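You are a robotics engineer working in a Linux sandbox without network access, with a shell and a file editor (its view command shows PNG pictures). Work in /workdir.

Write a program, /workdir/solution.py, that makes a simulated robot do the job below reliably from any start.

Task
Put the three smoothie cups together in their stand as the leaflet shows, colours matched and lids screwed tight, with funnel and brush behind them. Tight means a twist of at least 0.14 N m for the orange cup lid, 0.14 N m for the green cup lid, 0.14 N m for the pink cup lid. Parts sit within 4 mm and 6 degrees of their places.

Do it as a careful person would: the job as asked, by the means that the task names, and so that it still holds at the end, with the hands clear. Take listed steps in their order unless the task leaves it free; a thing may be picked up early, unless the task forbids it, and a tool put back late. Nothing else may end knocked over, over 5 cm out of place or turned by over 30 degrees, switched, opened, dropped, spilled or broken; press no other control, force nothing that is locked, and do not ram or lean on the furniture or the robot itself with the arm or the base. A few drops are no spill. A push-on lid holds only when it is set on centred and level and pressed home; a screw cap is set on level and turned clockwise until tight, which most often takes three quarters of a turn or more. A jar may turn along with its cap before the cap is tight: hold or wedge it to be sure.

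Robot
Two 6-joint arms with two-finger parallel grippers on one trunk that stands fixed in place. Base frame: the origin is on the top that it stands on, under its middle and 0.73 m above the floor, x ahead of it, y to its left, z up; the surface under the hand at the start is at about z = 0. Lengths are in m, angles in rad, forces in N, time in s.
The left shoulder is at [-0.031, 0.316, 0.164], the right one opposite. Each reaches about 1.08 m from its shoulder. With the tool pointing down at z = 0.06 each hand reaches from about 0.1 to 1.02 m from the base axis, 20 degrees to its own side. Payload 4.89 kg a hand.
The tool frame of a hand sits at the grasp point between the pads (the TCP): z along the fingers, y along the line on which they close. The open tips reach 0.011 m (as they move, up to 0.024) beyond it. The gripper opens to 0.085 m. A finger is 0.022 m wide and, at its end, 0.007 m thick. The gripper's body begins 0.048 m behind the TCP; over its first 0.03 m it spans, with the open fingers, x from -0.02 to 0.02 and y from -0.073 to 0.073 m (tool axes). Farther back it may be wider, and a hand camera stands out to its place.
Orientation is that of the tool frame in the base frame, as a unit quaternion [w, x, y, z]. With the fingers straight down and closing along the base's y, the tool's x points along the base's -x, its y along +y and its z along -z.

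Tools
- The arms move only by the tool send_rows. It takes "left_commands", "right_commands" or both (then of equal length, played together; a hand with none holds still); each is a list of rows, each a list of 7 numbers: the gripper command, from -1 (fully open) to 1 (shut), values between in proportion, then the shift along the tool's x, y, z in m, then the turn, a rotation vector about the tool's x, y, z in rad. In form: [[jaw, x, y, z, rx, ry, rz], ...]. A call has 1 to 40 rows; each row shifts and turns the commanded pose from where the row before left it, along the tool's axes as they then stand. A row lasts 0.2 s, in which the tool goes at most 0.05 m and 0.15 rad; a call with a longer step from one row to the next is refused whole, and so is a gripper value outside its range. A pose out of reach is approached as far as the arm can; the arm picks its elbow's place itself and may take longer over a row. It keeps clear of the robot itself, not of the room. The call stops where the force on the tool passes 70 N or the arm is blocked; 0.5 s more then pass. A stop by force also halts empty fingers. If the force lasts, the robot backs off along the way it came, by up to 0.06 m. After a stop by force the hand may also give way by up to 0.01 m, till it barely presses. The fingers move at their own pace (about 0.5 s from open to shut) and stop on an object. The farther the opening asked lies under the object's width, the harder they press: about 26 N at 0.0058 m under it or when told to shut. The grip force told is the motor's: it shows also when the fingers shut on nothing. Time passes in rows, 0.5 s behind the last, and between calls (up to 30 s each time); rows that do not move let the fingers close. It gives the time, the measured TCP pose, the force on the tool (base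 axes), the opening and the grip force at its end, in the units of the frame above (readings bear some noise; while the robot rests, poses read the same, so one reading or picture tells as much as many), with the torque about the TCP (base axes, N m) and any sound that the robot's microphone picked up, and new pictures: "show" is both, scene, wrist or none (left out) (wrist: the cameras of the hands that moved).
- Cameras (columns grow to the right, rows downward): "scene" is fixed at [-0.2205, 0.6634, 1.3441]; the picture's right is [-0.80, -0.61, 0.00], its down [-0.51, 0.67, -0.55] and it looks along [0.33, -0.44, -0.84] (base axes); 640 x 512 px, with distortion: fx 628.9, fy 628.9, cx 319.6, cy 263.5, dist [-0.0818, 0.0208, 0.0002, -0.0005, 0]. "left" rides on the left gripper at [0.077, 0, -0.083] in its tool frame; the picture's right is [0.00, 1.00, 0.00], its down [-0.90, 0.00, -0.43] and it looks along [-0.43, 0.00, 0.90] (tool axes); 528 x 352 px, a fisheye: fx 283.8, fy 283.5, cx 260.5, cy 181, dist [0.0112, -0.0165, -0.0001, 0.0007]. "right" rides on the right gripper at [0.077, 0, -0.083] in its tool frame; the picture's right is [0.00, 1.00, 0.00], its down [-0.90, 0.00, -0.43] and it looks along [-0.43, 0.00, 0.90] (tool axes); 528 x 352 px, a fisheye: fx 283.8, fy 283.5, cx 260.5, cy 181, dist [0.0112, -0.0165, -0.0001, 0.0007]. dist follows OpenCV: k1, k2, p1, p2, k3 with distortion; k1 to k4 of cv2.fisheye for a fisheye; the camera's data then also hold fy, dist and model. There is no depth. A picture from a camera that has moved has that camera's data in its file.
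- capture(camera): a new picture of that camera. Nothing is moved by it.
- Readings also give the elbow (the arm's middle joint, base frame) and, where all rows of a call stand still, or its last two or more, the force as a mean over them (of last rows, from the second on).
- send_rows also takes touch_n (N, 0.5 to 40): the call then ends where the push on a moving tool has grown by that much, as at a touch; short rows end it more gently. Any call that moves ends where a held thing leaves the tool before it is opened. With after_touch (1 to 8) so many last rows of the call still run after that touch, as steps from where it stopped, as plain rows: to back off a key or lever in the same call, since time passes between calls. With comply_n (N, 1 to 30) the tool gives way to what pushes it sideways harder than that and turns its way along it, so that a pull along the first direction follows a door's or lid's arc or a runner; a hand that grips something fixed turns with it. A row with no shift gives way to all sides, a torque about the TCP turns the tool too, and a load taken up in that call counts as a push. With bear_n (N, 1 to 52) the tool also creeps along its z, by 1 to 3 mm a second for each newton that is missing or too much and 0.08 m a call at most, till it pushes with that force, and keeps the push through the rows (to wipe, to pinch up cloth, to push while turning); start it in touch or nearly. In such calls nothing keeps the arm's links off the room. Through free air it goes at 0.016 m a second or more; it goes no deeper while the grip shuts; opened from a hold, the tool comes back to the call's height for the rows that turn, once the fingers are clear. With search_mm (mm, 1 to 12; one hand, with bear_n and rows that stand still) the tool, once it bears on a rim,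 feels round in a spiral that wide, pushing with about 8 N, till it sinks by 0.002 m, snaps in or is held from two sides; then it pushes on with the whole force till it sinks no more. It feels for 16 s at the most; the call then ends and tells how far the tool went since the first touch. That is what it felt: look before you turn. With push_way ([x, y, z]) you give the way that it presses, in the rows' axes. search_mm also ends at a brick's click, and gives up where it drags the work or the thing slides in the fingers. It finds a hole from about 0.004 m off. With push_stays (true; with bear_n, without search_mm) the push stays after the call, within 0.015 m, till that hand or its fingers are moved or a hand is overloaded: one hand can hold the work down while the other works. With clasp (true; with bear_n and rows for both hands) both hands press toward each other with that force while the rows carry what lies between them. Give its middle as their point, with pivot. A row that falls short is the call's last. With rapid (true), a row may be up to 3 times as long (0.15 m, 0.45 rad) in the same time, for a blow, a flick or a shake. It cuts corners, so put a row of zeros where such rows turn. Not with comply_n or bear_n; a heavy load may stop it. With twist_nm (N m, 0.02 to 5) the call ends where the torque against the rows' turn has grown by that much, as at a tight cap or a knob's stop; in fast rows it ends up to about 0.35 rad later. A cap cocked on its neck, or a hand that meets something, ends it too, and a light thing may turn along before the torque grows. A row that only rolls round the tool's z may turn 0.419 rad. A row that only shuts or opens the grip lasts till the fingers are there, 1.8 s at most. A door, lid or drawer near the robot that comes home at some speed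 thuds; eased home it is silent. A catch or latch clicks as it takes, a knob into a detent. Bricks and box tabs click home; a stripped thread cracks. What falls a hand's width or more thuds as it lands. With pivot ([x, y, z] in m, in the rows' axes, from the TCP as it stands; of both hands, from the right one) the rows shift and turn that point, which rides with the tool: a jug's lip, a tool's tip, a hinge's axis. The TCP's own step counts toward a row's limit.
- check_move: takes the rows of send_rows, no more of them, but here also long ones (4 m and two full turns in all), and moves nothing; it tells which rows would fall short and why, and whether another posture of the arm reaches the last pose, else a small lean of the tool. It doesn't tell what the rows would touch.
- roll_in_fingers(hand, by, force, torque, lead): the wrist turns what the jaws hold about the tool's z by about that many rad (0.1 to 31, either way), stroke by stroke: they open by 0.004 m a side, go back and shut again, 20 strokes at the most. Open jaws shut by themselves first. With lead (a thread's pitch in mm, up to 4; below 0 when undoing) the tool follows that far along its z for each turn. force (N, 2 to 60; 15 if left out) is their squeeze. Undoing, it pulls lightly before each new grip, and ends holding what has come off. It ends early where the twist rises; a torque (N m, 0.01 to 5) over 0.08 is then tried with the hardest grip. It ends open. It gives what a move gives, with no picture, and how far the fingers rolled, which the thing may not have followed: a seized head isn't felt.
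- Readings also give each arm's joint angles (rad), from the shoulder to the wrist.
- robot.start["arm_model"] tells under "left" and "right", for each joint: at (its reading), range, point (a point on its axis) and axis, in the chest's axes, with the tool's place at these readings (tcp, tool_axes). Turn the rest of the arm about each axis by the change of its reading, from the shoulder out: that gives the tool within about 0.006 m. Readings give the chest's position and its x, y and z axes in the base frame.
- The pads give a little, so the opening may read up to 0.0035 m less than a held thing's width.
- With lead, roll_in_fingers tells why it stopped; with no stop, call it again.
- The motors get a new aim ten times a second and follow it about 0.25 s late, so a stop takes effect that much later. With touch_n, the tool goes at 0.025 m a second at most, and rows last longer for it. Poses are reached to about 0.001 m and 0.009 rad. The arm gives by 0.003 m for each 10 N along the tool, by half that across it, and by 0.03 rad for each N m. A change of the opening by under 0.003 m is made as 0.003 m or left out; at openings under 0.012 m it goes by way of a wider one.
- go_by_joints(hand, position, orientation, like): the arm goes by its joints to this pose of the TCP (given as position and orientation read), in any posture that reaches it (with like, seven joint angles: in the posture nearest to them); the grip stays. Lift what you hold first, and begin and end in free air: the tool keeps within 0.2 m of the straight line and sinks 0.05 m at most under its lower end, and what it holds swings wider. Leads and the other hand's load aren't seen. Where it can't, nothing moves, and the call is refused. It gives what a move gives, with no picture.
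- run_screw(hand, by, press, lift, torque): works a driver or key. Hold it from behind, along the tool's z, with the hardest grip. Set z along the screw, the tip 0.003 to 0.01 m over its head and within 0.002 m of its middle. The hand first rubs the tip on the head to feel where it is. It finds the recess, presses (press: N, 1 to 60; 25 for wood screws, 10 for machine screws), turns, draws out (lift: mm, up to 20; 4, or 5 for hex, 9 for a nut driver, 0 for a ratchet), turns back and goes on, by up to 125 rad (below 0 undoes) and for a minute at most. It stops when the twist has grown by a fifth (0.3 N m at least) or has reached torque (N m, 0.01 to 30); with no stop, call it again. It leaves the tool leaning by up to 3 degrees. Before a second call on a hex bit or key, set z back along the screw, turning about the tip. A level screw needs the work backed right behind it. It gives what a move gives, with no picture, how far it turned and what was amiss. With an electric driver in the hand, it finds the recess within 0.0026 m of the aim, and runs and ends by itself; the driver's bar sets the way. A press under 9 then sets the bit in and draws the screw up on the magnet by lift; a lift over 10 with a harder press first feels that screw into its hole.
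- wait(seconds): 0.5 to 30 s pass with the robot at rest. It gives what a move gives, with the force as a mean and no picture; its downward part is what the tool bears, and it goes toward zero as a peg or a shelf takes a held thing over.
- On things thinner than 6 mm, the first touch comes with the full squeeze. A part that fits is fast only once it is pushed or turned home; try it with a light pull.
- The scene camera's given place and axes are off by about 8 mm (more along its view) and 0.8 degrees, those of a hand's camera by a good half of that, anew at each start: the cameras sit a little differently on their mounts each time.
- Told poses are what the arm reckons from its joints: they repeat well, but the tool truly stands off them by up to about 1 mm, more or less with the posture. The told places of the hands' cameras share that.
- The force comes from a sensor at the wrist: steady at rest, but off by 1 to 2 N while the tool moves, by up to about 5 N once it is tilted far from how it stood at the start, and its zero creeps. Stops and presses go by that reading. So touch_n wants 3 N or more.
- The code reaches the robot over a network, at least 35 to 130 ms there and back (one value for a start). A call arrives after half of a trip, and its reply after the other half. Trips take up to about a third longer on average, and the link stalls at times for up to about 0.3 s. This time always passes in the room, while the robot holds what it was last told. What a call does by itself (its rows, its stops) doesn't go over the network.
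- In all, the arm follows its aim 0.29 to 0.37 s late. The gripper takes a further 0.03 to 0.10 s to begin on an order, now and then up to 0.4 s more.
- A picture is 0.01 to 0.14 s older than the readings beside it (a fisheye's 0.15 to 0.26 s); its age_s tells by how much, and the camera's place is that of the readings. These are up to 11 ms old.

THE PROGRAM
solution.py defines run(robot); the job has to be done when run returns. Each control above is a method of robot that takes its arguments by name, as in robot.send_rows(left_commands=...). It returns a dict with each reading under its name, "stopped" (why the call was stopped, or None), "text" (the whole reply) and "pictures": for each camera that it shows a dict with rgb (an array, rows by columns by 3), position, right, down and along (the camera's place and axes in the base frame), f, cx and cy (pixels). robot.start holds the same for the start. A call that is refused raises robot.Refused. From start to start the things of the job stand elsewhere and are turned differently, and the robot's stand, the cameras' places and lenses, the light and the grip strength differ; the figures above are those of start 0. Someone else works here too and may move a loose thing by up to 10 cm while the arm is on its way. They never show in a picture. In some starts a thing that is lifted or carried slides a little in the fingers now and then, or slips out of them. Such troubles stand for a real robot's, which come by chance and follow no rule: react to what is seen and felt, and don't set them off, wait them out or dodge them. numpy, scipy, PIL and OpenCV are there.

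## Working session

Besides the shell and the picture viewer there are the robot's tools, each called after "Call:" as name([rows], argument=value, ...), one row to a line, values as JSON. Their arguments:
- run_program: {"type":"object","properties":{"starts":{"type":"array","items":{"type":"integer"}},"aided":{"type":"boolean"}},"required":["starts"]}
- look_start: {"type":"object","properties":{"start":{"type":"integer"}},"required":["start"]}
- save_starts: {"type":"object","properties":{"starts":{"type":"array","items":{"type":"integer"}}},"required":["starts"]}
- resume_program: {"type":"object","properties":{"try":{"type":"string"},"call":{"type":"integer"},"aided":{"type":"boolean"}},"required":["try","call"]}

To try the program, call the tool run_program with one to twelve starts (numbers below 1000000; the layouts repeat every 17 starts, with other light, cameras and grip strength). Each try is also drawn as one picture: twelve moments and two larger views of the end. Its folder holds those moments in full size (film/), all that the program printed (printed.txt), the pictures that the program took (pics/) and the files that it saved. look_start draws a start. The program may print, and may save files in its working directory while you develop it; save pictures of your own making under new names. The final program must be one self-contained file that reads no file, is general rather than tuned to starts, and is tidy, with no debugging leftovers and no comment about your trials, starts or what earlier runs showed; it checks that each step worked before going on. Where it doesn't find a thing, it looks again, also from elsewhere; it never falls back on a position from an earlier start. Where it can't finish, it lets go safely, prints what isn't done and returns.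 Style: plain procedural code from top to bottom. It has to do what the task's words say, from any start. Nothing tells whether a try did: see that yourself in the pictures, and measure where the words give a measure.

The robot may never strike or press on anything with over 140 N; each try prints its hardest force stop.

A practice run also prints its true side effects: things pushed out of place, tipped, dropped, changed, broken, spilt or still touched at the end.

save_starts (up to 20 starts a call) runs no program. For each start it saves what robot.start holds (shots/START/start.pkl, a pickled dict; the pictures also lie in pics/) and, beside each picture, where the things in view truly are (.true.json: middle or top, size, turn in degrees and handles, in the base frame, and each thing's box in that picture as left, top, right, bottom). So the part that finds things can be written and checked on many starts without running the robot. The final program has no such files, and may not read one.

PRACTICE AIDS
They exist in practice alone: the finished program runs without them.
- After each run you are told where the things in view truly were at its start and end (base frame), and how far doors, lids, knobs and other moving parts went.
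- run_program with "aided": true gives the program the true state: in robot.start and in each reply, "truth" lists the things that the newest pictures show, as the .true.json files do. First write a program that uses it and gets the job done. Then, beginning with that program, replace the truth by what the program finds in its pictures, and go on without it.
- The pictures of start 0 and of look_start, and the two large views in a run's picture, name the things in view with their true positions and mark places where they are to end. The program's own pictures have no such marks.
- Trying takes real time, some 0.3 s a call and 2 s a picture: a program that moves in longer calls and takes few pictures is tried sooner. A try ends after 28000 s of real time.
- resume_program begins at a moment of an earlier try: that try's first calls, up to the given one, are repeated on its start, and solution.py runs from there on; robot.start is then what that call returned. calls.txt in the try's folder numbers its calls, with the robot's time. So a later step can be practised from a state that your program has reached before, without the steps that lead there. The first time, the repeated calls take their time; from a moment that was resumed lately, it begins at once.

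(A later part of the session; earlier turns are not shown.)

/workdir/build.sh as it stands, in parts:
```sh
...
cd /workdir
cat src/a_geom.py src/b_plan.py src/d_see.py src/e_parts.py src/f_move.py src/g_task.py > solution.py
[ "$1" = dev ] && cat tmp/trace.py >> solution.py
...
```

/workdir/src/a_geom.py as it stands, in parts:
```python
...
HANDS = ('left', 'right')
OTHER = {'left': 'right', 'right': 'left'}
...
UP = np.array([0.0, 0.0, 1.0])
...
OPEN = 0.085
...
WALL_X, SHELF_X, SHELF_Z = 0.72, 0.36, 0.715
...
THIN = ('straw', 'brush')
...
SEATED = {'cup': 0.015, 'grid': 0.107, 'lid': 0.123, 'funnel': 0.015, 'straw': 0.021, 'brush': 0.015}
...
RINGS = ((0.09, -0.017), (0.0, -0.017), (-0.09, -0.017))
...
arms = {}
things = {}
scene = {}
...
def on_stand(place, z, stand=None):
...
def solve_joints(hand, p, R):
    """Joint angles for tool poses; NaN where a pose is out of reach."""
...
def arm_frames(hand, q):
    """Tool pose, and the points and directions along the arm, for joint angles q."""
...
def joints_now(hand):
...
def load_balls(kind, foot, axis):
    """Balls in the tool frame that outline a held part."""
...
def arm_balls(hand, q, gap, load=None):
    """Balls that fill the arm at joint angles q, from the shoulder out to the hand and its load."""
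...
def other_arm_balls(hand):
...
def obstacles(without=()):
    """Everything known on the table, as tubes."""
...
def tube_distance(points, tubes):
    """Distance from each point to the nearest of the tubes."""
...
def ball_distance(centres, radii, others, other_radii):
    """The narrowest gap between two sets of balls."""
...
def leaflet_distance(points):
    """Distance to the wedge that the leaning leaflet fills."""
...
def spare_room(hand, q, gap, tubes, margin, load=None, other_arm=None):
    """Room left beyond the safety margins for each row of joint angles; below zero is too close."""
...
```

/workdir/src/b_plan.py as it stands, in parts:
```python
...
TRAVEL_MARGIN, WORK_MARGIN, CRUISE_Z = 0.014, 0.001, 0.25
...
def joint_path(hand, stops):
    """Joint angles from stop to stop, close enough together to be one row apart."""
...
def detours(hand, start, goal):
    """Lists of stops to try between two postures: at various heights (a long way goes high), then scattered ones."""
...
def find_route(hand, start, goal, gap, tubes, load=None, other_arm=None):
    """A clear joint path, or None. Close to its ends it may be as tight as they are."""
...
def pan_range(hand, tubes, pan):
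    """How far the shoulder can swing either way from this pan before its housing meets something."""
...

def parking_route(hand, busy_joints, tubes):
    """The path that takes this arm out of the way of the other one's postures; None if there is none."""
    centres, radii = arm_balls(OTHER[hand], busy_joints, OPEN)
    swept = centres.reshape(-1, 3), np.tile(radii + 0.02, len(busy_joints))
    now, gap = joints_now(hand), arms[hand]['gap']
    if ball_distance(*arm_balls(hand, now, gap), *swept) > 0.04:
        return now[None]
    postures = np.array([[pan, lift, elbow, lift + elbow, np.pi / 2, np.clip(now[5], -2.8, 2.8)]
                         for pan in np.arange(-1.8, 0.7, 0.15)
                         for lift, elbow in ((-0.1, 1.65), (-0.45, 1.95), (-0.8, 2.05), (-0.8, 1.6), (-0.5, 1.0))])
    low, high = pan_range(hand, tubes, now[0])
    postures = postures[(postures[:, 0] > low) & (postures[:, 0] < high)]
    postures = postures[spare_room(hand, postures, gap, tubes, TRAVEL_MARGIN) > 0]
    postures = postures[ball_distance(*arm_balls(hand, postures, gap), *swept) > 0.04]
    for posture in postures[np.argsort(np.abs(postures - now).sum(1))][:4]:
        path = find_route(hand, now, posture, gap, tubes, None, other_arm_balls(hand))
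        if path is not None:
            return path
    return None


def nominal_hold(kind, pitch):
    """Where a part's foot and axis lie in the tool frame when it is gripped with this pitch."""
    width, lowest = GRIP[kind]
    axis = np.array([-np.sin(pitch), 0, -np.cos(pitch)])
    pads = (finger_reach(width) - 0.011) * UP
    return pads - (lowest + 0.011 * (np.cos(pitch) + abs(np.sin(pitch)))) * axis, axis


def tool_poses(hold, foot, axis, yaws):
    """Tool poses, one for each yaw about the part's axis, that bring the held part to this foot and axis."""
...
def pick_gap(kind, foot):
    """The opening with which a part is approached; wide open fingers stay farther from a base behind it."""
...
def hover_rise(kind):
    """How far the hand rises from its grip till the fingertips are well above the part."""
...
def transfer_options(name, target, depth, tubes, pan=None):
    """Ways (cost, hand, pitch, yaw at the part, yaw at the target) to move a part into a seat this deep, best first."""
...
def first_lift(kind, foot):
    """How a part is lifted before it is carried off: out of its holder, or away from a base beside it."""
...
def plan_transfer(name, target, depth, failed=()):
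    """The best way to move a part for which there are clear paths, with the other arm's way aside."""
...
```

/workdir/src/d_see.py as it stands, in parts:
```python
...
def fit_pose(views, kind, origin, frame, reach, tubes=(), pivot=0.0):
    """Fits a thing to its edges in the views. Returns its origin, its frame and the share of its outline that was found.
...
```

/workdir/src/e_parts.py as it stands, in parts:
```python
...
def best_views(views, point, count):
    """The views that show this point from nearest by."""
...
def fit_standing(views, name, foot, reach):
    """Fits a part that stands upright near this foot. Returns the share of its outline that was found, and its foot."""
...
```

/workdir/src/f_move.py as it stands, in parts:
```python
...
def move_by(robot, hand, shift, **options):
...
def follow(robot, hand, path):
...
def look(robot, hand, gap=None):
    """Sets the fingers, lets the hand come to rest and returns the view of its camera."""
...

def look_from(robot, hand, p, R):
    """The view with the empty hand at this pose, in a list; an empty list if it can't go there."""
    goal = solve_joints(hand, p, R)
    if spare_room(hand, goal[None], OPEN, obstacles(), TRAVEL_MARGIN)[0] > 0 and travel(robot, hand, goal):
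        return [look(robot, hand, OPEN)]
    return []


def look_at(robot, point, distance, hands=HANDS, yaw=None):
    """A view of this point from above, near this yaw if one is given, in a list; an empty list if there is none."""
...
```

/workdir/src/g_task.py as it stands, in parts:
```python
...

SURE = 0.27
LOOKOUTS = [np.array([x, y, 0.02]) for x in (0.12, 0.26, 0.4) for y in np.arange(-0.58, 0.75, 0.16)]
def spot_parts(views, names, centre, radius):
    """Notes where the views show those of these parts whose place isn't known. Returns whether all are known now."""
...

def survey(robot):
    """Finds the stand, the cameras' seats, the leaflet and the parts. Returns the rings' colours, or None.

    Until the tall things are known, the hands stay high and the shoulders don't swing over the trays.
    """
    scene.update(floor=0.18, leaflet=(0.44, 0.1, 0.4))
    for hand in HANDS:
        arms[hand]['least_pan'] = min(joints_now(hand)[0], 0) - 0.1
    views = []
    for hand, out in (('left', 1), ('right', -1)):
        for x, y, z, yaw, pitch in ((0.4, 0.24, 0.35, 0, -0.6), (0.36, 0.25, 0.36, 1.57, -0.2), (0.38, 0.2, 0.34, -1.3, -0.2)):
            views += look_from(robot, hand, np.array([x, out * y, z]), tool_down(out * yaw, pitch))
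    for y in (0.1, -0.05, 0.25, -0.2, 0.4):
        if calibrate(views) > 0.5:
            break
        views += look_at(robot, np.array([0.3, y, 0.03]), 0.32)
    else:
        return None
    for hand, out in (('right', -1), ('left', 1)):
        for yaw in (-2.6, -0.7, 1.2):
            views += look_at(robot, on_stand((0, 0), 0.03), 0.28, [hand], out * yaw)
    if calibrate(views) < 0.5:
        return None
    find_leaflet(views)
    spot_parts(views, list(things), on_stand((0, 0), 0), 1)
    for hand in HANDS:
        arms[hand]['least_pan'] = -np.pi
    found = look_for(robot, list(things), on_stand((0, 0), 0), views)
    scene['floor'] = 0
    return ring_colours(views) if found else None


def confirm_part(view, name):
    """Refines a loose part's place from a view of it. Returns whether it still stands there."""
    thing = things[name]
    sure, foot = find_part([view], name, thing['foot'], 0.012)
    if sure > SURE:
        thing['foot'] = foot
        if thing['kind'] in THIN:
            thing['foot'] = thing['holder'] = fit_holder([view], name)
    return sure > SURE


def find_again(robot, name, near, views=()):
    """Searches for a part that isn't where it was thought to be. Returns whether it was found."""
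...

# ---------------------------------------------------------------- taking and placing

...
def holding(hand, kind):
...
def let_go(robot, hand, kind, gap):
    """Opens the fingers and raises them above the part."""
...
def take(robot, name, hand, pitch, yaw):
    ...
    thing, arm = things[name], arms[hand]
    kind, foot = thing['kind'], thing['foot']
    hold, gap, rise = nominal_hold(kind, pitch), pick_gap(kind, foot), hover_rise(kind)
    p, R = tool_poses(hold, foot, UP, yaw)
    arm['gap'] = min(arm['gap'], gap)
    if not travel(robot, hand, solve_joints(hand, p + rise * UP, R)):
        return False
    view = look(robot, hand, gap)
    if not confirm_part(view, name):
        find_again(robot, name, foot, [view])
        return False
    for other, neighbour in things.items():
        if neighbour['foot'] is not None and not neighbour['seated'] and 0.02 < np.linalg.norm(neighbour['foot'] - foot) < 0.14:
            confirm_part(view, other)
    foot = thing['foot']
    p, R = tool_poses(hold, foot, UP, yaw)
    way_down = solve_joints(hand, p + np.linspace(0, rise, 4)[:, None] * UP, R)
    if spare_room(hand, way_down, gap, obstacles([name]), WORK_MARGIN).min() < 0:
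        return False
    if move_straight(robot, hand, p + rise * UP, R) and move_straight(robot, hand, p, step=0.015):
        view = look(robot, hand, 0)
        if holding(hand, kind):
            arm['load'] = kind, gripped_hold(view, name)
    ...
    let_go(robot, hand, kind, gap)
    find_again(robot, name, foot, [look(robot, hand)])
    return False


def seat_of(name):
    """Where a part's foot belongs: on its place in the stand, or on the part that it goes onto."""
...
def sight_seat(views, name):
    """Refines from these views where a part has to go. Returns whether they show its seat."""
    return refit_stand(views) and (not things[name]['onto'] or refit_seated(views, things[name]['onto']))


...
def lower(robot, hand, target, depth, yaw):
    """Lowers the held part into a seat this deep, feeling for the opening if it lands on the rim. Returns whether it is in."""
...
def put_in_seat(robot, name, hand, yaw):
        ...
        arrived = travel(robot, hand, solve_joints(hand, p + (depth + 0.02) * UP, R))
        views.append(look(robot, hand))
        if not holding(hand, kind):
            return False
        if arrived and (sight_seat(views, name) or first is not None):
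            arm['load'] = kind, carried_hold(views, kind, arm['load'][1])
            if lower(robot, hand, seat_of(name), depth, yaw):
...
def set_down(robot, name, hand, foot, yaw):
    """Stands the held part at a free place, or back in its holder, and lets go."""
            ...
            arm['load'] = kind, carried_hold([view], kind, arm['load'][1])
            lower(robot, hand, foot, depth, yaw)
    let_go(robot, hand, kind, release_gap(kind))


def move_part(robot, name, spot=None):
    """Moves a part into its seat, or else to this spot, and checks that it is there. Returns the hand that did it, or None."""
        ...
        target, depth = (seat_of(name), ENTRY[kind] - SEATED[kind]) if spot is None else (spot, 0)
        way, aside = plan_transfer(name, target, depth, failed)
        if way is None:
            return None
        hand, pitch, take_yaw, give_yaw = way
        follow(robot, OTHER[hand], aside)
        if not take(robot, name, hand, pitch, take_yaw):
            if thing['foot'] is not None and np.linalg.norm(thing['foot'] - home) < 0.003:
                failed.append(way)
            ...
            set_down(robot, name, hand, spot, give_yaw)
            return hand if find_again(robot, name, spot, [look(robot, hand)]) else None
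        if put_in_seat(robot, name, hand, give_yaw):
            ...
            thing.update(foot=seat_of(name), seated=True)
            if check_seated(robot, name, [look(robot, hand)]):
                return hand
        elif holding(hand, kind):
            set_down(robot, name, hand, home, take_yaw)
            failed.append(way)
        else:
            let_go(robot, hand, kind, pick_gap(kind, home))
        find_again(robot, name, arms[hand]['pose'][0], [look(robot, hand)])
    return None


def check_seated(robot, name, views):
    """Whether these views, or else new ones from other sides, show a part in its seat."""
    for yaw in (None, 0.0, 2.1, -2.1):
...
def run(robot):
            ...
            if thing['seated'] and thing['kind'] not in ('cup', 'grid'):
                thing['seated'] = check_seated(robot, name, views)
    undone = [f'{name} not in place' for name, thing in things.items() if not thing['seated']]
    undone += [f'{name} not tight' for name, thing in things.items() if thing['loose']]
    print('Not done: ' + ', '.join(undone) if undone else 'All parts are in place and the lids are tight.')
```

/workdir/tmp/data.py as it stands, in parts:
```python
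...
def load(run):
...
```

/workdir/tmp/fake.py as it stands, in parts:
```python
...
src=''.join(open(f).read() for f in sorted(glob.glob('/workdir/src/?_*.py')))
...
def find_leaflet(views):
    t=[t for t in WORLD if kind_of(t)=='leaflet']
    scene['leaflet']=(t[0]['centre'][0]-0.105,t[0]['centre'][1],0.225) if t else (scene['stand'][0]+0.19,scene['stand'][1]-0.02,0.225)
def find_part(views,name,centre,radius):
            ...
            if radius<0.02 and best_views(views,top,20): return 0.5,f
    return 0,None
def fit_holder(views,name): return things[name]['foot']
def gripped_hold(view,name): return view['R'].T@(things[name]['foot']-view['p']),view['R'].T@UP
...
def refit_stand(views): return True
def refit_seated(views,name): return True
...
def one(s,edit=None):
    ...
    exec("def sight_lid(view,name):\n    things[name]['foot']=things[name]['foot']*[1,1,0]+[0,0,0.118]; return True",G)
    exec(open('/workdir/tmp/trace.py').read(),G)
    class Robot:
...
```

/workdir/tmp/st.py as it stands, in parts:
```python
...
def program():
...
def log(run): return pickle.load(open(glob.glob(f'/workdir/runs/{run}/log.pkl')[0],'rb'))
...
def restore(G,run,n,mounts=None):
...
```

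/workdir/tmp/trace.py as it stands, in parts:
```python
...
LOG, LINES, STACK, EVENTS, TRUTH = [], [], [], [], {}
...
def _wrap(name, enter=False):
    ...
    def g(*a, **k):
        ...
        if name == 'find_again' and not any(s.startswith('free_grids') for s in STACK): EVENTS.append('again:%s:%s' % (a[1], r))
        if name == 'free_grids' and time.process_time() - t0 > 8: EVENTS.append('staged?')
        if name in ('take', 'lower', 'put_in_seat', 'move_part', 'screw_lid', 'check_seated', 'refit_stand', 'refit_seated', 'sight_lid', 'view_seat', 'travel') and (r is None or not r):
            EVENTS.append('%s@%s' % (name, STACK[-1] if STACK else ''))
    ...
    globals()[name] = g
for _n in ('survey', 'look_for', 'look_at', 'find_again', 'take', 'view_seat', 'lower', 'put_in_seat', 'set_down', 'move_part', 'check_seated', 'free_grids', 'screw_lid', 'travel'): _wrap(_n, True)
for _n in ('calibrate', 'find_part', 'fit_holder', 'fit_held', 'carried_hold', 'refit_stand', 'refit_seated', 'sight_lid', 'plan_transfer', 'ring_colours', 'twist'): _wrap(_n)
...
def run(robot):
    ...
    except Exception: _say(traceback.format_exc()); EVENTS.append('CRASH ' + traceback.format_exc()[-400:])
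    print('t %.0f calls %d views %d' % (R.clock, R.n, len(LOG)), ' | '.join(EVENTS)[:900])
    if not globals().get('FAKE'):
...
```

```bash
cd /workdir && export OMP_NUM_THREADS=1 && cat > tmp/dbg.py <<'E'
import sys; sys.path.insert(0,'/workdir/tmp')
from st import *
G=program(); run='019_start27'; L=log(run)
restore(G,run,26); globals().update(G)
print([(h,joints_now(h).round(2),arms[h]['aim'][0]) for h in HANDS])
name='pink cup'; things[name]['place']=RINGS[2]; tubes=obstacles([name]); target=seat_of(name)
o=transfer_options(name,target,0.026,tubes)
_,hand,pitch,take_yaw,give_yaw=o[0]; kind='cup'; foot=things[name]['foot']; axis=UP; depth=0.026
hold = nominal_hold(kind, pitch)
p, R = tool_poses(hold, foot, axis, take_yaw)
hover, low, lifted = solve_joints(hand, np.array([p + hover_rise(kind) * UP, p, p + first_lift(kind, foot)]), R)
print(hover)
approach = find_route(hand, joints_now(hand), hover, 0.06, obstacles()); print(approach is None)
q=np.linspace(joints_now(hand),hover,12); print(spare_room(hand,q,0.06,obstacles(),TRAVEL_MARGIN).round(3)); print(arm_frames(hand,q)[0].round(2))
c,r=arm_balls(hand,q,0.06); print((c[...,2]+r).max(1).round(2), (leaflet_distance(c)-r).min(1).round(3))
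E
python tmp/dbg.py; grep -n "l x" runs/019_start27/trace.txt | tail -5 | cut -c1-150
```

```text
[('left', array([ 0.6 , -0.45,  1.95,  1.5 ,  1.57,  0.27]), array([0.2374, 0.1366, 0.3323])), ('right', array([0.82, 0.72, 0.85, 0.98, 1.55, 0.02]), array([0.3837, 0.1264, 0.2259]))]
[-0.64120958 -0.27970772  2.27907675  1.99936903  1.57079633 -0.1176108 ]
False
[0.063 0.077 0.077 0.073 0.07  0.068 0.066 0.065 0.058 0.043 0.028 0.013]
[[0.24 0.14 0.33]
 [0.27 0.16 0.32]
 [0.31 0.18 0.3 ]
 [0.34 0.21 0.29]
 [0.37 0.24 0.27]
 [0.39 0.27 0.26]
 [0.4  0.31 0.24]
 [0.42 0.35 0.23]
 [0.42 0.39 0.21]
 [0.42 0.43 0.2 ]
 [0.42 0.48 0.18]
 [0.41 0.52 0.17]]
[0.64 0.62 0.61 0.62 0.62 0.62 0.62 0.63 0.63 0.63 0.63 0.63] [0.345 0.308 0.273 0.241 0.213 0.185 0.16  0.141 0.126 0.116 0.111 0.111]
194:  #70 t153 l x2  at [0.2894, 0.1162, 0.0736] err [0.0, -0.1, 0.2] F [0.1, -0.3, 0.6] gap 0.0699  
195:  #71 t154 l x2  at [0.2891, 0.1165, 0.1197] err [-0.3, 0.2, 0.3] F [-0.1, -1.6, -0.4] gap 0.0705  
196:  #72 t155 l x2  at [0.2891, 0.1165, 0.1199] err [-0.3, 0.2, 0.5] F [-0.3, -1.6, -0.5] gap 0.0705  
207:  #74 t158 l x7  at [0.2373, 0.1367, 0.3325] err [0.3, 0.1, 0.2] F [-0.1, 0.5, -0.6] gap 0.0705  
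295:    #95 t222 l x8  at [0.1222, 0.2148, 0.3419] err [-0.1, -0.3, 0.3] F [-0.1, 0.1, -0.3] gap 0.0699  
```

```bash
cd /workdir && cat > tmp/stat.py <<'E'
import sys,glob,re,collections,numpy as np
D=collections.defaultdict(list)
for f in sum([glob.glob(f'/workdir/runs/{p}_*/trace.txt') for p in sys.argv[1:]],[]):
    L=open(f).read().split('\n'); cur=''; ctx=''
    for i,l in enumerate(L):
        s=l.strip()
        if l.startswith('move_part ') and '->' not in l: cur=l.split()[-1] if '[' not in l else 'aside'
        m=re.match(r'(view_seat|check_seated|screw_lid|lower|take) .*',s)
        if m: ctx=m.group(1)+('-end' if '->' in s else '')
        m=re.match(r'find_part \((.*?)\) (.*?) \[.*?\] (\S+) -> \((.*?),',s)
        if m:
            k=m.group(2).split()[-1]
            if m.group(3)=='1': D['survey '+k].append(float(m.group(4)))
            elif m.group(3)=='0.012' and L[i-1].strip().startswith('VIEW'): D['hover '+k].append(float(m.group(4)))
        m=re.match(r'fit (\w+) share (\S+) moved \[(.*)\]',s)
        if m: D[f'fit {m.group(1)} in {ctx} {cur}'].append(float(m.group(2)))
        m=re.match(r'fit_held \((.*?)\) (\w+) .* -> \((.*?),',s)
        if m and m.group(1).count(',')==1: D['held2 '+m.group(2)].append(float(m.group(3)))
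for k in sorted(D): v=np.sort(D[k]); print('%-40s n%3d low %s med %.2f'%(k,len(v),v[:4].round(2),np.median(v)))
E
mv tmp/stat.py tmp/stats.py; python tmp/stats.py 018 019
```

```text
fit brush in check_seated brush          n 12 low [0.78 0.79 0.83 0.86] med 0.86
fit brush in check_seated cup            n  1 low [0.85] med 0.85
fit brush in check_seated straw          n 11 low [0.82 0.82 0.84 0.85] med 0.88
fit cup in check_seated cup              n 33 low [0.49 0.5  0.51 0.52] med 0.70
fit cup in view_seat grid                n 33 low [0.44 0.53 0.54 0.57] med 0.75
fit cup in view_seat lid                 n 33 low [0.46 0.48 0.49 0.52] med 0.68
fit cup in view_seat-end grid            n 33 low [0.46 0.47 0.5  0.54] med 0.67
fit cup in view_seat-end lid             n 33 low [0.45 0.52 0.53 0.54] med 0.67
fit funnel in check_seated cup           n  1 low [1.] med 1.00
fit funnel in check_seated funnel        n 12 low [0.7  0.82 0.84 0.87] med 0.93
fit funnel in check_seated straw         n 11 low [0.51 0.58 0.79 0.83] med 0.90
fit grid in check_seated grid            n 33 low [0.49 0.61 0.63 0.64] med 0.84
fit holder in                            n 52 low [0.69 0.72 0.76 0.81] med 0.92
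fit holder in take brush                 n 26 low [0.   0.25 0.51 0.52] med 0.62
fit holder in take straw                 n 61 low [0.57 0.59 0.6  0.6 ] med 0.72
fit lid in check_seated lid              n 33 low [0.67 0.67 0.67 0.68] med 0.76
fit lid in check_seated straw            n 33 low [0.57 0.61 0.67 0.7 ] med 0.77
fit lid in screw_lid lid                 n132 low [0.56 0.58 0.58 0.59] med 0.73
fit lid in view_seat straw               n 33 low [0.75 0.77 0.77 0.77] med 0.83
fit lid in view_seat-end straw           n 33 low [0.76 0.76 0.77 0.77] med 0.82
fit stand in check_seated brush          n 12 low [0.78 0.81 0.82 0.83] med 0.86
fit stand in check_seated cup            n 35 low [0.53 0.54 0.56 0.57] med 0.72
fit stand in check_seated funnel         n 12 low [0.75 0.76 0.79 0.79] med 0.81
fit stand in check_seated grid           n 33 low [0.48 0.49 0.56 0.56] med 0.67
fit stand in check_seated lid            n 33 low [0.59 0.62 0.62 0.63] med 0.68
fit stand in check_seated straw          n124 low [0.56 0.6  0.62 0.62] med 0.71
fit stand in screw_lid lid               n133 low [0.14 0.37 0.39 0.42] med 0.52
fit stand in view_seat brush             n 12 low [0.74 0.82 0.91 0.93] med 0.94
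fit stand in view_seat cup               n 33 low [0.54 0.56 0.57 0.59] med 0.67
fit stand in view_seat funnel            n 12 low [0.6  0.88 0.92 0.94] med 0.95
fit stand in view_seat grid              n 33 low [0.45 0.49 0.5  0.52] med 0.62
fit stand in view_seat lid               n 47 low [0.15 0.16 0.17 0.2 ] med 0.48
fit stand in view_seat straw             n 33 low [0.53 0.54 0.54 0.54] med 0.62
fit stand in view_seat-end brush         n 12 low [0.71 0.81 0.87 0.89] med 0.90
fit stand in view_seat-end cup           n 33 low [0.55 0.6  0.6  0.6 ] med 0.72
fit stand in view_seat-end funnel        n 12 low [0.69 0.81 0.84 0.84] med 0.86
fit stand in view_seat-end grid          n 33 low [0.51 0.52 0.52 0.55] med 0.63
fit stand in view_seat-end lid           n 33 low [0.52 0.52 0.52 0.52] med 0.60
fit stand in view_seat-end straw         n 33 low [0.55 0.55 0.57 0.59] med 0.64
fit straw in check_seated straw          n 69 low [0.4  0.43 0.44 0.48] med 0.76
held2 brush                              n 24 low [0.72 0.75 0.77 0.78] med 0.88
held2 cup                                n 66 low [0.41 0.47 0.48 0.48] med 0.62
held2 funnel                             n 24 low [0.54 0.55 0.59 0.62] med 0.75
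held2 grid                               n 64 low [0.59 0.6  0.61 0.61] med 0.74
held2 lid                                n 66 low [0.56 0.57 0.63 0.64] med 0.72
held2 straw                              n 66 low [0.57 0.58 0.59 0.59] med 0.69
hover brush                              n 12 low [0.54 0.55 0.56 0.57] med 0.61
hover cup                                n 33 low [0.3  0.31 0.31 0.31] med 0.40
hover funnel                             n 13 low [0.01 0.39 0.4  0.42] med 0.43
hover grid                               n 35 low [0.   0.   0.43 0.45] med 0.65
hover lid                                n 35 low [0.   0.69 0.7  0.71] med 0.75
hover straw                              n 33 low [0.39 0.46 0.46 0.49] med 0.67
survey brush                             n 13 low [0.29 0.35 0.38 0.4 ] med 0.46
survey cup                               n 39 low [0.08 0.09 0.1  0.13] med 0.27
survey funnel                            n 13 low [0.42 0.44 0.52 0.62] med 0.69
survey grid                              n 39 low [0.26 0.27 0.32 0.32] med 0.62
survey lid                               n 39 low [0.56 0.61 0.62 0.63] med 0.74
survey straw                             n 39 low [0.31 0.32 0.32 0.32] med 0.38
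```

```bash
cd /workdir && export OMP_NUM_THREADS=1 && cat > tmp/t_neg.py <<'E'
import sys,collections; sys.path.insert(0,'/workdir/tmp')
from st import *
G=program(); globals().update(G)
runs=sorted(r.split('/')[-1] for r in glob.glob('/workdir/runs/019_*'))[int(sys.argv[1])::2]
D=collections.defaultdict(list)
for run in runs:
    L=log(run)
    if len(L)<90: continue
    for n,e in enumerate(L):
        tag=e['tag']
        # seated false positives: view_seat views (part is in the hand, not in its seat)
        if 'view_seat' in tag:
            name=tag.split('/')[0][10:]; v=restore(G,run,n)
            D['absent-seated '+things[name]['kind']].append(fit_standing([v],name,seat_of(name),0.004)[0])
            things[name]['foot']=None
        if tag.startswith('move_part') and '/' not in tag:
            v=restore(G,run,n); name=tag[10:]; k=things[name]['kind']
            if k in('grid','lid','straw','cup') and things[name]['seated']:
                # same kind on the neighbouring seats that are still empty
                for ring in RINGS:
                    f=on_stand(ring,SEATED[k])
                    if not any(t['seated'] and t['kind']==k and np.linalg.norm((t['foot']-f)[:2])<0.02 for t in things.values()):
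                        D['absent-nb '+k].append(fit_pose([v],k,f,np.eye(3),[.004,.004,0,0,0,0],obstacles())[2])
        if n%3==0 and n>11 and e['load'] is None:
            v=restore(G,run,n)
            for name in ('pink lid','orange straw','green cup','orange cup','brush','funnel','third grid'):
                if things[name]['foot'] is None or any(t['foot'] is None for t in things.values()): continue
                things['ghost']=dict(things[name]); keep=things[name]['foot']; things[name]['foot']=None
                s,f=find_part([v],name,v['p'],0.25); things[name]['foot']=keep; del things['ghost']
                D['false '+things[name]['kind']].append(s)
                if s>0.2: print(run,n,name,round(s,2),f.round(3))
pickle.dump(dict(D),open(f'/workdir/tmp/neg{sys.argv[1]}.pkl','wb'))
E
(python tmp/t_neg.py 0 & python tmp/t_neg.py 1; wait) | head -40; python - <<'E'
import pickle,numpy as np
A,B=[pickle.load(open(f'/workdir/tmp/neg{i}.pkl','rb')) for i in (0,1)]
for k in sorted(A): v=np.sort(A[k]+B.get(k,[])); print('%-24s n%4d top %s med %.2f'%(k,len(v),v[::-1][:6].round(2),np.median(v)))
E
```

```text
019_start21 36 pink lid 0.22 [0.25  0.064 0.005]
019_start21 84 pink lid 0.21 [0.208 0.051 0.005]
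019_start21 84 brush 0.21 [0.023 0.037 0.   ]
019_start21 84 third grid 0.2 [0.001 0.026 0.005]
019_start21 87 brush 0.21 [ 0.195 -0.115  0.005]
019_start21 93 brush 0.31 [ 0.184 -0.204  0.005]
019_start21 102 pink lid 0.2 [0.239 0.072 0.005]
019_start21 102 brush 0.25 [0.207 0.06  0.   ]
019_start23 15 funnel 0.43 [0.309 0.396 0.005]
019_start23 30 brush 0.28 [0.23  0.002 0.005]
019_start23 69 brush 0.26 [0.424 0.266 0.   ]
019_start23 90 brush 0.28 [ 0.18  -0.206  0.005]
019_start23 99 pink lid 0.22 [0.348 0.047 0.005]
019_start23 99 brush 0.29 [0.226 0.029 0.   ]
019_start25 51 brush 0.22 [ 0.225 -0.026  0.005]
019_start25 51 third grid 0.22 [0.362 0.227 0.005]
019_start25 72 funnel 0.22 [ 0.246 -0.066  0.005]
019_start25 72 third grid 0.25 [ 0.246 -0.103  0.005]
019_start25 90 brush 0.28 [ 0.191 -0.236  0.005]
019_start25 96 brush 0.24 [ 0.186 -0.259  0.   ]
019_start29 21 third grid 0.21 [ 0.287 -0.264  0.005]
019_start29 24 brush 0.21 [0.25  0.008 0.005]
019_start29 54 brush 0.23 [0.208 0.025 0.   ]
019_start29 54 funnel 0.2 [0.287 0.321 0.005]
019_start29 66 brush 0.22 [0.448 0.286 0.005]
019_start29 75 brush 0.25 [0.11  0.069 0.   ]
019_start29 81 brush 0.22 [0.423 0.025 0.   ]
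019_start29 87 brush 0.24 [ 0.188 -0.084  0.   ]
019_start29 90 brush 0.21 [0.451 0.303 0.   ]
019_start29 96 brush 0.31 [ 0.201 -0.188  0.005]
019_start18 27 brush 0.22 [ 0.347 -0.035  0.   ]
019_start18 42 brush 0.23 [0.393 0.261 0.   ]
019_start18 69 brush 0.25 [0.145 0.079 0.005]
019_start18 69 third grid 0.2 [ 0.242 -0.085  0.005]
019_start18 78 brush 0.25 [ 0.251 -0.053  0.   ]
019_start18 81 brush 0.22 [ 0.165 -0.142  0.005]
019_start18 84 brush 0.2 [0.372 0.22  0.005]
019_start18 90 brush 0.29 [ 0.163 -0.243  0.005]
019_start20 21 brush 0.29 [ 0.46  -0.127  0.   ]
019_start20 27 brush 0.26 [0.477 0.235 0.005]
absent-nb cup            n  30 top [0.33 0.3  0.26 0.26 0.25 0.25] med 0.19
absent-nb grid           n  30 top [0.46 0.44 0.4  0.34 0.34 0.33] med 0.25
absent-nb lid            n  30 top [0.44 0.43 0.4  0.4  0.39 0.39] med 0.30
absent-nb straw          n  30 top [0.54 0.49 0.48 0.44 0.43 0.43] med 0.22
absent-seated brush      n  10 top [0.39 0.39 0.35 0.31 0.31 0.28] med 0.29
absent-seated cup        n  30 top [0.4  0.39 0.36 0.33 0.32 0.32] med 0.27
absent-seated funnel     n  10 top [0.26 0.25 0.22 0.18 0.18 0.17] med 0.17
absent-seated grid       n  30 top [0.42 0.41 0.4  0.37 0.37 0.37] med 0.33
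absent-seated lid        n  37 top [0.51 0.48 0.46 0.44 0.43 0.42] med 0.38
absent-seated straw      n  30 top [0.52 0.52 0.52 0.49 0.49 0.49] med 0.35
false brush              n 188 top [0.34 0.32 0.32 0.31 0.31 0.31] med 0.16
false cup                n 376 top [0.11 0.09 0.09 0.09 0.08 0.08] med 0.01
false funnel             n 188 top [0.43 0.22 0.21 0.21 0.2  0.2 ] med 0.12
false grid               n 188 top [0.28 0.25 0.24 0.22 0.21 0.2 ] med 0.04
false lid                n 188 top [0.26 0.22 0.22 0.22 0.22 0.21] med 0.05
false straw              n 188 top [0.18 0.18 0.13 0.13 0.13 0.11] med 0.03
```

```bash
cd /workdir && export OMP_NUM_THREADS=1 && python - <<'E'
b=open('src/b_plan.py').read()
old=b[b.index('def parking_route('):b.index('def nominal_hold(')]
new='''def rest_postures(hand, tubes):
    """Raised postures that the arm can take, the nearest ones on its own side first."""
    now = joints_now(hand)
    postures = np.array([[pan, lift, elbow, lift + elbow, np.pi / 2, np.clip(now[5], -2.8, 2.8)]
                         for pan in np.arange(-1.8, 0.7, 0.15)
                         for lift, elbow in ((-0.1, 1.65), (-0.45, 1.95), (-0.8, 2.05), (-0.8, 1.6), (-0.5, 1.0))])
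    low, high = pan_range(hand, tubes, now[0])
    postures = postures[(postures[:, 0] > low) & (postures[:, 0] < high)]
    postures = postures[spare_room(hand, postures, arms[hand]['gap'], tubes, TRAVEL_MARGIN) > 0]
    return postures[np.argsort(np.abs(postures - now).sum(1) + 2 * np.maximum(postures[:, 0] + 0.1, 0))]


def route_to_any(hand, postures, tubes):
    """A path round the other arm to one of the first few of these postures, or None."""
    for posture in postures[:4]:
        path = find_route(hand, joints_now(hand), posture, arms[hand]['gap'], tubes, None, other_arm_balls(hand))
        if path is not None:
            return path
    return None


def parking_route(hand, busy_joints, tubes):
    """The path that takes this arm out of the way of the other one's postures; None if there is none."""
    centres, radii = arm_balls(OTHER[hand], busy_joints, OPEN)
    swept = centres.reshape(-1, 3), np.tile(radii + 0.02, len(busy_joints))
    now, gap = joints_now(hand), arms[hand]['gap']
    if ball_distance(*arm_balls(hand, now, gap), *swept) > 0.04:
        return now[None]
    postures = rest_postures(hand, tubes)
    return route_to_any(hand, postures[ball_distance(*arm_balls(hand, postures, gap), *swept) > 0.04], tubes)


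'''
open('src/b_plan.py','w').write(b.replace(old,new))

f=open('src/f_move.py').read()
f=f.replace('''def look_from(robot''','''def withdraw(robot):
    """Raises both empty hands and takes them back to their own sides."""
    for hand in (*HANDS, HANDS[0]):
        path = route_to_any(hand, rest_postures(hand, obstacles()), obstacles())
        if path is not None:
            follow(robot, hand, path)


def look_from(robot''')
open('src/f_move.py','w').write(f)

g=open('src/g_task.py').read()
old=g[g.index('SURE = 0.27'):g.index('def survey(')]
new='''# How well colour and outline have to fit for a part to count as found.
SURE = {'cup': 0.18, 'grid': 0.3, 'lid': 0.4, 'funnel': 0.3, 'straw': 0.25, 'brush': 0.4}
LOOKOUTS = [np.array([x, y, 0.02]) for x in (0.12, 0.26, 0.4) for y in np.arange(-0.58, 0.75, 0.16)]


def spot_part(views, name, centre, radius):
    """Notes a loose part's place if the views show it within this circle. Returns how sure they are, 1 being enough, and where."""
    thing = things[name]
    sure, foot = find_part(views, name, centre, radius)
    if sure > SURE[thing['kind']]:
        thing['foot'] = foot
        if thing['kind'] in THIN:
            thing['foot'] = thing['holder'] = fit_holder(best_views(views, foot + 0.1 * UP, 3) or views, name)
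    return sure / SURE[thing['kind']], foot


def look_for(robot, names, near, views, radius):
    """Finds these parts in the views, else from above doubtful places, else all over the table. Returns whether it did."""
    places = [near * [1, 1, 0]] + sorted(LOOKOUTS, key=lambda point: np.linalg.norm(point - near))
    visited = []
    while True:
        for name in names:
            if things[name]['foot'] is None and views:
                sure, foot = spot_part(views, name, near, radius)
                if 0.4 < sure < 1:
                    places.insert(0, foot)
        places = [place for place in places if all(np.linalg.norm(place - other) > 0.04 for other in visited)]
        found = all(things[name]['foot'] is not None for name in names)
        if found or not places:
            return found
        near, radius = places[0], 0.22
        visited.append(near)
        views = look_at(robot, near, 0.32)


'''
g=g.replace(old,new)
g=g.replace('''    spot_parts(views, list(things), on_stand((0, 0), 0), 1)
    for hand in HANDS:
        arms[hand]['least_pan'] = -np.pi
    found = look_for(robot, list(things), on_stand((0, 0), 0), views)
''','''    for hand in HANDS:
        arms[hand]['least_pan'] = -np.pi
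    found = look_for(robot, list(things), on_stand((0, 0), 0), views, 1)
''')
old=g[g.index('def confirm_part('):g.index('# ---------------------------------------------------------------- taking')]
new='''def find_again(robot, name, near, view):
    """Searches for a part that isn't where it was thought to be. Returns whether it was found."""
    things[name].update(foot=None, seated=False)
    scene['floor'] = 0.13
    found = look_for(robot, [name], near, [view], 0.13)
    scene['floor'] = 0
    return found


'''
g=g.replace(old,new)
g=g.replace("    if not confirm_part(view, name):\n        find_again(robot, name, foot, [view])","    if spot_part([view], name, foot, 0.012)[0] < 1:\n        find_again(robot, name, foot, view)")
g=g.replace("            confirm_part(view, other)","            spot_part([view], other, neighbour['foot'], 0.012)")
g=g.replace("[look(robot, hand)])\n    return False\n\n\ndef seat_of","look(robot, hand))\n    return False\n\n\ndef seat_of")
g=g.replace("find_again(robot, name, spot, [look(robot, hand)])","find_again(robot, name, spot, look(robot, hand))")
g=g.replace('''    return refit_stand(views) and (not things[name]['onto'] or refit_seated(views, things[name]['onto']))
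''','''    seen = refit_stand(views)
    return refit_seated(views, things[name]['onto']) if things[name]['onto'] else seen
''')
g=g.replace('''        way, aside = plan_transfer(name, target, depth, failed)
        if way is None:
            return None
''','''        way, aside = plan_transfer(name, target, depth, failed)
        if way is None:
            withdraw(robot)
            way, aside = plan_transfer(name, target, depth, failed)
        if way is None:
            return None
''')
g=g.replace('''            if check_seated(robot, name, [look(robot, hand)]):
                return hand
        elif holding(hand, kind):
            set_down(robot, name, hand, home, take_yaw)
            failed.append(way)
        else:
            let_go(robot, hand, kind, pick_gap(kind, home))
        find_again(robot, name, arms[hand]['pose'][0], [look(robot, hand)])
''','''            if check_seated(robot, name, [look(robot, hand)]):
                return hand
            if not find_again(robot, name, target, look(robot, hand)):
                thing.update(foot=target, seated=True)
                return hand
            continue
        if holding(hand, kind):
            set_down(robot, name, hand, home, take_yaw)
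            failed.append(way)
        else:
            let_go(robot, hand, kind, pick_gap(kind, home))
        find_again(robot, name, arms[hand]['pose'][0], look(robot, hand))
''')
g=g.replace('''            lower(robot, hand, foot, depth, yaw)
    let_go''','''            lower(robot, hand, foot, depth, yaw)
    elif holding(hand, kind):
        p, R = arm['aim']
        move_by(robot, hand, -(p + R @ arm['load'][1][0])[2] * UP, step=0.005, touch_n=5)
    let_go''')
g=g.replace('''                thing['seated'] = check_seated(robot, name, views)
''','''                thing['seated'] = check_seated(robot, name, views)
        withdraw(robot)
''')
open('src/g_task.py','w').write(g)
t=open('tmp/trace.py').read()
t=t.replace("'screw_lid', 'travel'): _wrap","'screw_lid', 'travel', 'withdraw'): _wrap")
t=t.replace("        if name == 'free_grids'","        if name == 'withdraw' and STACK: EVENTS.append('withdraw@' + STACK[-1])\n        if name == 'free_grids'")
t=t.replace("' | '.join(EVENTS)[:900]","' | '.join(dict.fromkeys(EVENTS))[:700]")
t=t.replace("'refit_stand', 'refit_seated', 'sight_lid', 'view_seat'","'sight_lid', 'view_seat'")
open('tmp/trace.py','w').write(t)
k=open('tmp/fake.py').read()
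k=k.replace("    scene['leaflet']=(t[0]['centre'][0]-0.105,t[0]['centre'][1],0.225) if t else (scene['stand'][0]+0.19,scene['stand'][1]-0.02,0.225)","    scene['leaflet']=(t[0]['centre'][0]-0.105,t[0]['centre'][1],0.225) if t else LEAF")
k=k.replace("    exec(open('/workdir/tmp/trace.py').read(),G)","    exec(open('/workdir/tmp/trace.py').read(),G); G['LEAF']={1:(.441,.096,.225),6:(.492,.181,.225),7:(.503,.213,.225),8:(.502,.104,.225),9:(.44,.156,.225),10:(.488,.182,.225),11:(.501,.205,.225),12:(.494,.134,.225)}.get(s,(.49,.1,.225))")
k=k.replace("    return 0,None\n","            if best_views(views,top,20): return 0.15,f\n    return 0,None\n")
open('tmp/fake.py','w').write(k)
E
(python tmp/fake.py 0 2 4 6 8 10 12 14 16 > tmp/f1.txt & python tmp/fake.py 1 3 5 7 9 11 13 15 > tmp/f2.txt; wait); cat tmp/f1.txt tmp/f2.txt | cut -c1-400
```

```text
0 11s survey views 12 OK t 539 calls 367 views 89  
2 10s survey views 12 OK t 533 calls 365 views 89  
4 9s survey views 13 OK t 541 calls 372 views 90  
6 10s survey views 13 OK t 543 calls 371 views 90  
8 10s survey views 12 OK t 538 calls 367 views 89  
10 54s survey views 12 Not done: orange lid not in place, green lid not in place, pink lid not in place, orange straw not in place, green straw not in place, pink straw not in place, orange cup not in place, green cup not in place, pink cup not in place, first grid not in place, second grid not in place, third grid not in place, orange lid not tight, green lid not tight, pink lid not tight t 135 c
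12 9s survey views 13 OK t 544 calls 370 views 90  
14 10s survey views 15 OK t 600 calls 412 views 100  
16 11s survey views 12 OK t 554 calls 368 views 89  
1 11s survey views 12 OK t 542 calls 367 views 89  
3 11s survey views 12 OK t 538 calls 366 views 89  
5 11s survey views 12 OK t 544 calls 367 views 89  
7 9s survey views 15 OK t 550 calls 377 views 92  
9 10s survey views 22 OK t 599 calls 398 views 99  
11 10s survey views 25 OK t 595 calls 406 views 102  
13 11s survey views 12 OK t 540 calls 367 views 89  
15 9s survey views 13 OK t 544 calls 370 views 90  
```

```bash
cd /workdir && export OMP_NUM_THREADS=1 && cat > tmp/dbg.py <<'E'
import sys; sys.path.insert(0,'/workdir/tmp')
import fake
fake.src=fake.src.replace("""        if aside is not None:
            return (hand, pitch""","""        if aside is None: print('DBG noaside',name,hand,pitch,round(give_yaw,2),seated.round(2),joints_now(OTHER[hand]).round(2),pan_range(OTHER[hand],obstacles(),joints_now(OTHER[hand])[0]),'\\\\n')
        if aside is not None:
            return (hand, pitch""").replace("""        if carry is None:
""","""        if carry is None:
            print('DBG nocarry',name,hand,pitch,round(give_yaw,2),spare_room(hand,np.array([lifted,above]),0.066,tubes,TRAVEL_MARGIN,load_balls(kind,*hold)),'\\\\n')
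""")
L=fake.one(10)
E
python tmp/dbg.py | sed 's/\\n/\n/g' | cut -c1-230 | head -20
```

```text
10 56s survey views 12 DBG noaside pink cup left 0.0 5.76 [0.52 0.17 1.98 2.15 1.57 0.  ] [0.82 0.73 0.84 0.97 1.55 0.03] (np.float64(-0.5199999999999978), np.float64(3.141592653589793)) 
 DBG noaside pink cup left 0.0 5.5 [ 0.52  0.17  1.98  2.15  1.57 -0.26] [0.82 0.73 0.84 0.97 1.55 0.03] (np.float64(-0.5199999999999978), np.float64(3.141592653589793)) 
 DBG noaside pink cup left 0.0 6.02 [0.52 0.17 1.98 2.15 1.57 0.26] [0.82 0.73 0.84 0.97 1.55 0.03] (np.float64(-0.5199999999999978), np.float64(3.141592653589793)) 
 DBG noaside pink cup left -0.15 5.76 [0.52 0.24 1.86 1.95 1.57 0.  ] [0.82 0.73 0.84 0.97 1.55 0.03] (np.float64(-0.5199999999999978), np.float64(3.141592653589793)) 
 DBG noaside pink cup left 0.15 5.76 [0.52 0.12 2.1  2.36 1.57 0.  ] [0.82 0.73 0.84 0.97 1.55 0.03] (np.float64(-0.5199999999999978), np.float64(3.141592653589793)) 
 DBG noaside pink cup left -0.15 5.5 [ 0.54  0.24  1.86  1.95  1.61 -0.24] [0.82 0.73 0.84 0.97 1.55 0.03] (np.float64(-0.5199999999999978), np.float64(3.141592653589793)) 
 DBG noaside pink cup left 0.15 5.5 [ 0.5   0.11  2.1   2.36  1.53 -0.28] [0.82 0.73 0.84 0.97 1.55 0.03] (np.float64(-0.5199999999999978), np.float64(3.141592653589793)) 
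 DBG noaside pink cup left -0.15 6.02 [0.51 0.23 1.87 1.95 1.53 0.24] [0.82 0.73 0.84 0.97 1.55 0.03] (np.float64(-0.5199999999999978), np.float64(3.141592653589793)) 
 DBG noaside pink cup left 0.15 6.02 [0.54 0.13 2.08 2.36 1.61 0.28] [0.82 0.73 0.84 0.97 1.55 0.03] (np.float64(-0.5199999999999978), np.float64(3.141592653589793)) 
 DBG noaside pink cup left -0.3 5.76 [0.52 0.31 1.74 1.75 1.57 0.  ] [0.82 0.73 0.84 0.97 1.55 0.03] (np.float64(-0.5199999999999978), np.float64(3.141592653589793)) 
 DBG noaside pink cup left 0.3 5.76 [0.52 0.09 2.21 2.59 1.57 0.  ] [0.82 0.73 0.84 0.97 1.55 0.03] (np.float64(-0.5199999999999978), np.float64(3.141592653589793)) 
 DBG noaside pink cup left -0.3 5.5 [ 0.56  0.32  1.73  1.76  1.64 -0.22] [0.82 0.73 0.84 0.97 1.55 0.03] (np.float64(-0.5199999999999978), np.float64(3.141592653589793)) 
 DBG noaside pink cup left -0.3 6.02 [0.49 0.3  1.76 1.76 1.5  0.22] [0.82 0.73 0.84 0.97 1.55 0.03] (np.float64(-0.5199999999999978), np.float64(3.141592653589793)) 
 DBG noaside pink cup left 0.3 6.02 [0.57 0.1  2.18 2.57 1.66 0.29] [0.82 0.73 0.84 0.97 1.55 0.03] (np.float64(-0.5199999999999978), np.float64(3.141592653589793)) 
 DBG noaside pink cup left 0.3 4.97 [ 0.41  0.08  2.18  2.45  1.34 -0.88] [0.82 0.73 0.84 0.97 1.55 0.03] (np.float64(-0.5199999999999978), np.float64(3.141592653589793)) 
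 DBG noaside pink cup left 0.0 5.76 [0.52 0.17 1.98 2.15 1.57 0.  ] [0.82 0.73 0.84 0.97 1.55 0.03] (np.float64(-0.5199999999999978), np.float64(3.141592653589793)) 
 DBG noaside pink cup left 0.0 5.5 [ 0.52  0.17  1.98  2.15  1.57 -0.26] [0.82 0.73 0.84 0.97 1.55 0.03] (np.float64(-0.5199999999999978), np.float64(3.141592653589793)) 
 DBG noaside pink cup left 0.0 6.02 [0.52 0.17 1.98 2.15 1.57 0.26] [0.82 0.73 0.84 0.97 1.55 0.03] (np.float64(-0.5199999999999978), np.float64(3.141592653589793)) 
 DBG noaside pink cup left -0.15 5.76 [0.52 0.24 1.86 1.95 1.57 0.  ] [0.82 0.73 0.84 0.97 1.55 0.03] (np.float64(-0.5199999999999978), np.float64(3.141592653589793)) 
 DBG noaside pink cup left 0.15 5.76 [0.52 0.12 2.1  2.36 1.57 0.  ] [0.82 0.73 0.84 0.97 1.55 0.03] (np.float64(-0.5199999999999978), np.float64(3.141592653589793)) 
```

```bash
cd /workdir && export OMP_NUM_THREADS=1 && cat > tmp/dbg.py <<'E'
import sys; sys.path.insert(0,'/workdir/tmp')
from st import *
G=program(); run='019_start27'; L=log(run)
restore(G,run,26); globals().update(G)
hand='right'; now=joints_now(hand); tubes=obstacles(); arms[hand]['gap']=0.0237
P=rest_postures(hand,tubes); print(now.round(2)); 
for posture in P[:3]:
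    print(posture.round(2))
    for k,stops in enumerate(detours(hand,now,posture)):
        if k>9: break
        if not np.isfinite(stops).all(): print('nan'); continue
        path=joint_path(hand,[now,*stops,posture]); r=spare_room(hand,path,0.0237,tubes,TRAVEL_MARGIN); print(len(stops),(r*1000).round().astype(int)[:14],'other',(spare_room(hand,path,0.0237,tubes,TRAVEL_MARGIN,None,other_arm_balls(hand)).min()*1000).round())
c,r=arm_balls(hand,now,0.0237); print((leaflet_distance(c)-r).min(),(tube_distance(c,tubes)-r).min(),(WALL_X-c[:,0]-r).min())
E
python tmp/dbg.py
```

```text
[0.82 0.72 0.85 0.98 1.55 0.02]
[-0.15 -0.5   1.    0.5   1.57  0.02]
1 [  18   38   57   83   72   46   22   -2  -25  -46  -67  -86 -100 -117] other -149.0
1 [  18   53   87   69   44   20   -4  -26  -48  -68  -87 -105 -117 -133] other -152.0
1 [  18   51   85   65   39   14  -10  -33  -55  -76  -96 -109 -126 -142] other -159.0
1 [   18    52    85    66 -1000    10   -14   -38   -60   -81  -101  -116
  -131  -148] other -1000.0
nan
nan
nan
0 [  18   43   73   84   59   34   11  -12  -34  -55  -74  -93 -106 -122] other -145.0
2 [ 18  20  36  60  52  80  91  60  30   0 -27 -48 -73 -97] other -97.0
nan
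[-0.   -0.5   1.    0.5   1.57  0.02]
1 [  18   38   57   84   70   43   18   -7  -30  -52  -73  -90 -106 -124] other -135.0
1 [  18   53   87   67   40   14  -11  -35  -58  -79  -94 -113 -131 -134] other -137.0
1 [  18   51   85   65   38   12  -13  -37  -59  -81  -99 -114 -132 -141] other -148.0
1 [   18    52    85    66 -1000     8   -19   -44   -67   -90  -105  -125
  -143  -150] other -1000.0
nan
nan
nan
0 [  18   45   76   78   51   25    0  -24  -47  -69  -85 -104 -122 -129] other -129.0
2 [ 18  20  36  60  52  82  91  62  32   4 -24 -44 -69 -87] other -87.0
nan
[-0.3  -0.5   1.    0.5   1.57  0.02]
1 [  18   38   57   81   75   52   29    6  -15  -36  -55  -74  -92 -108] other -153.0
1 [  18   53   87   70   46   22    0  -22  -43  -63  -82  -99 -116 -127] other -159.0
1 [  18   51   85   65   41   18   -5  -26  -47  -67  -86 -103 -120 -130] other -165.0
1 [   18    52    85    66 -1000    12   -11   -33   -54   -73   -92  -110
  -127  -137] other -1000.0
nan
nan
nan
0 [  18   43   72   87   63   39   16   -6  -28  -48  -67  -86 -103 -115] other -152.0
2 [  18   20   36   60   52   77   90   58   26   -3  -31  -58  -78 -102] other -102.0
nan
0.14388729826340066 0.03205716135338646 0.14402956802675498
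```

```bash
cd /workdir && export OMP_NUM_THREADS=1 && python - <<'E'
b=open('src/b_plan.py').read()
b=b.replace('''    """Raised postures that the arm can take, the nearest ones on its own side first."""''','''    """Raised postures that the arm can take; first those with a short swing to its own side and little leaning back."""''')
b=b.replace('''    return postures[np.argsort(np.abs(postures - now).sum(1) + 2 * np.maximum(postures[:, 0] + 0.1, 0))]''','''    pan, flex = postures[:, 0], postures[:, 3]
    return postures[np.argsort(np.abs(pan - now[0]) + 2 * np.maximum(pan + 0.1, 0) - flex)]''')
b=b.replace('''    """A path round the other arm to one of the first few of these postures, or None."""
    for posture in postures[:4]:
''','''    """A path round the other arm to one of these postures, trying one of each shape on either side; or None."""
    shapes = np.column_stack([postures[:, 1:3], postures[:, 0] > joints_now(hand)[0]])
    for posture in postures[np.sort(np.unique(shapes, axis=0, return_index=True)[1])]:
''')
open('src/b_plan.py','w').write(b)
E
(python tmp/fake.py 0 2 4 6 8 10 12 14 16 > tmp/f1.txt & python tmp/fake.py 1 3 5 7 9 11 13 15 > tmp/f2.txt; wait); cat tmp/f1.txt tmp/f2.txt | cut -c1-400; grep "look_at \[" tmp/fake11.txt | cut -c1-80 | head -22
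```

```text
0 10s survey views 12 OK t 539 calls 367 views 89  
2 10s survey views 12 OK t 533 calls 365 views 89  
4 9s survey views 13 OK t 544 calls 372 views 90  
6 10s survey views 13 OK t 544 calls 371 views 90  
8 10s survey views 12 OK t 538 calls 367 views 89  
10 10s survey views 12 OK t 534 calls 364 views 88 view_seat@put_in_seat brush 
12 10s survey views 13 OK t 545 calls 370 views 90  
14 11s survey views 15 OK t 602 calls 412 views 100  
16 13s survey views 12 OK t 556 calls 367 views 88 view_seat@put_in_seat brush 
1 11s survey views 12 OK t 544 calls 367 views 89  
3 11s survey views 12 OK t 538 calls 366 views 89  
5 10s survey views 12 OK t 543 calls 364 views 88 view_seat@put_in_seat brush 
7 9s survey views 15 OK t 551 calls 377 views 92  
9 12s survey views 22 OK t 603 calls 399 views 99  
11 10s survey views 25 OK t 596 calls 406 views 102  
13 10s survey views 12 OK t 540 calls 367 views 89  
15 9s survey views 13 OK t 545 calls 370 views 90  
  look_at [0.3020 0.2040 0.0300] 0.280 (right) 2.600
  look_at [0.3020 0.2040 0.0300] 0.280 (right) 0.700
  look_at [0.3020 0.2040 0.0300] 0.280 (right) -1.200
  look_at [0.3020 0.2040 0.0300] 0.280 (left) -2.600
  look_at [0.3020 0.2040 0.0300] 0.280 (left) -0.700
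  look_at [0.3020 0.2040 0.0300] 0.280 (left) 1.200
    look_at [0.3050 0.6250 0.0050] 0.320
    look_at [0.3920 0.6210 0.0050] 0.320
    look_at [0.3020 0.2040 0.0000] 0.320
    look_at [0.2600 0.2200 0.0200] 0.320
    look_at [0.4000 0.2200 0.0200] 0.320
    look_at [0.2600 0.0600 0.0200] 0.320
    look_at [0.4000 0.0600 0.0200] 0.320
    look_at [0.2600 0.3800 0.0200] 0.320
    look_at [0.1200 0.2200 0.0200] 0.320
    look_at [0.4000 0.3800 0.0200] 0.320
    look_at [0.1200 0.0600 0.0200] 0.320
    look_at [0.1200 0.3800 0.0200] 0.320
    look_at [0.1450 0.5840 0.0000] 0.320
look_at [0.3020 0.2040 0.1200] 0.300
```

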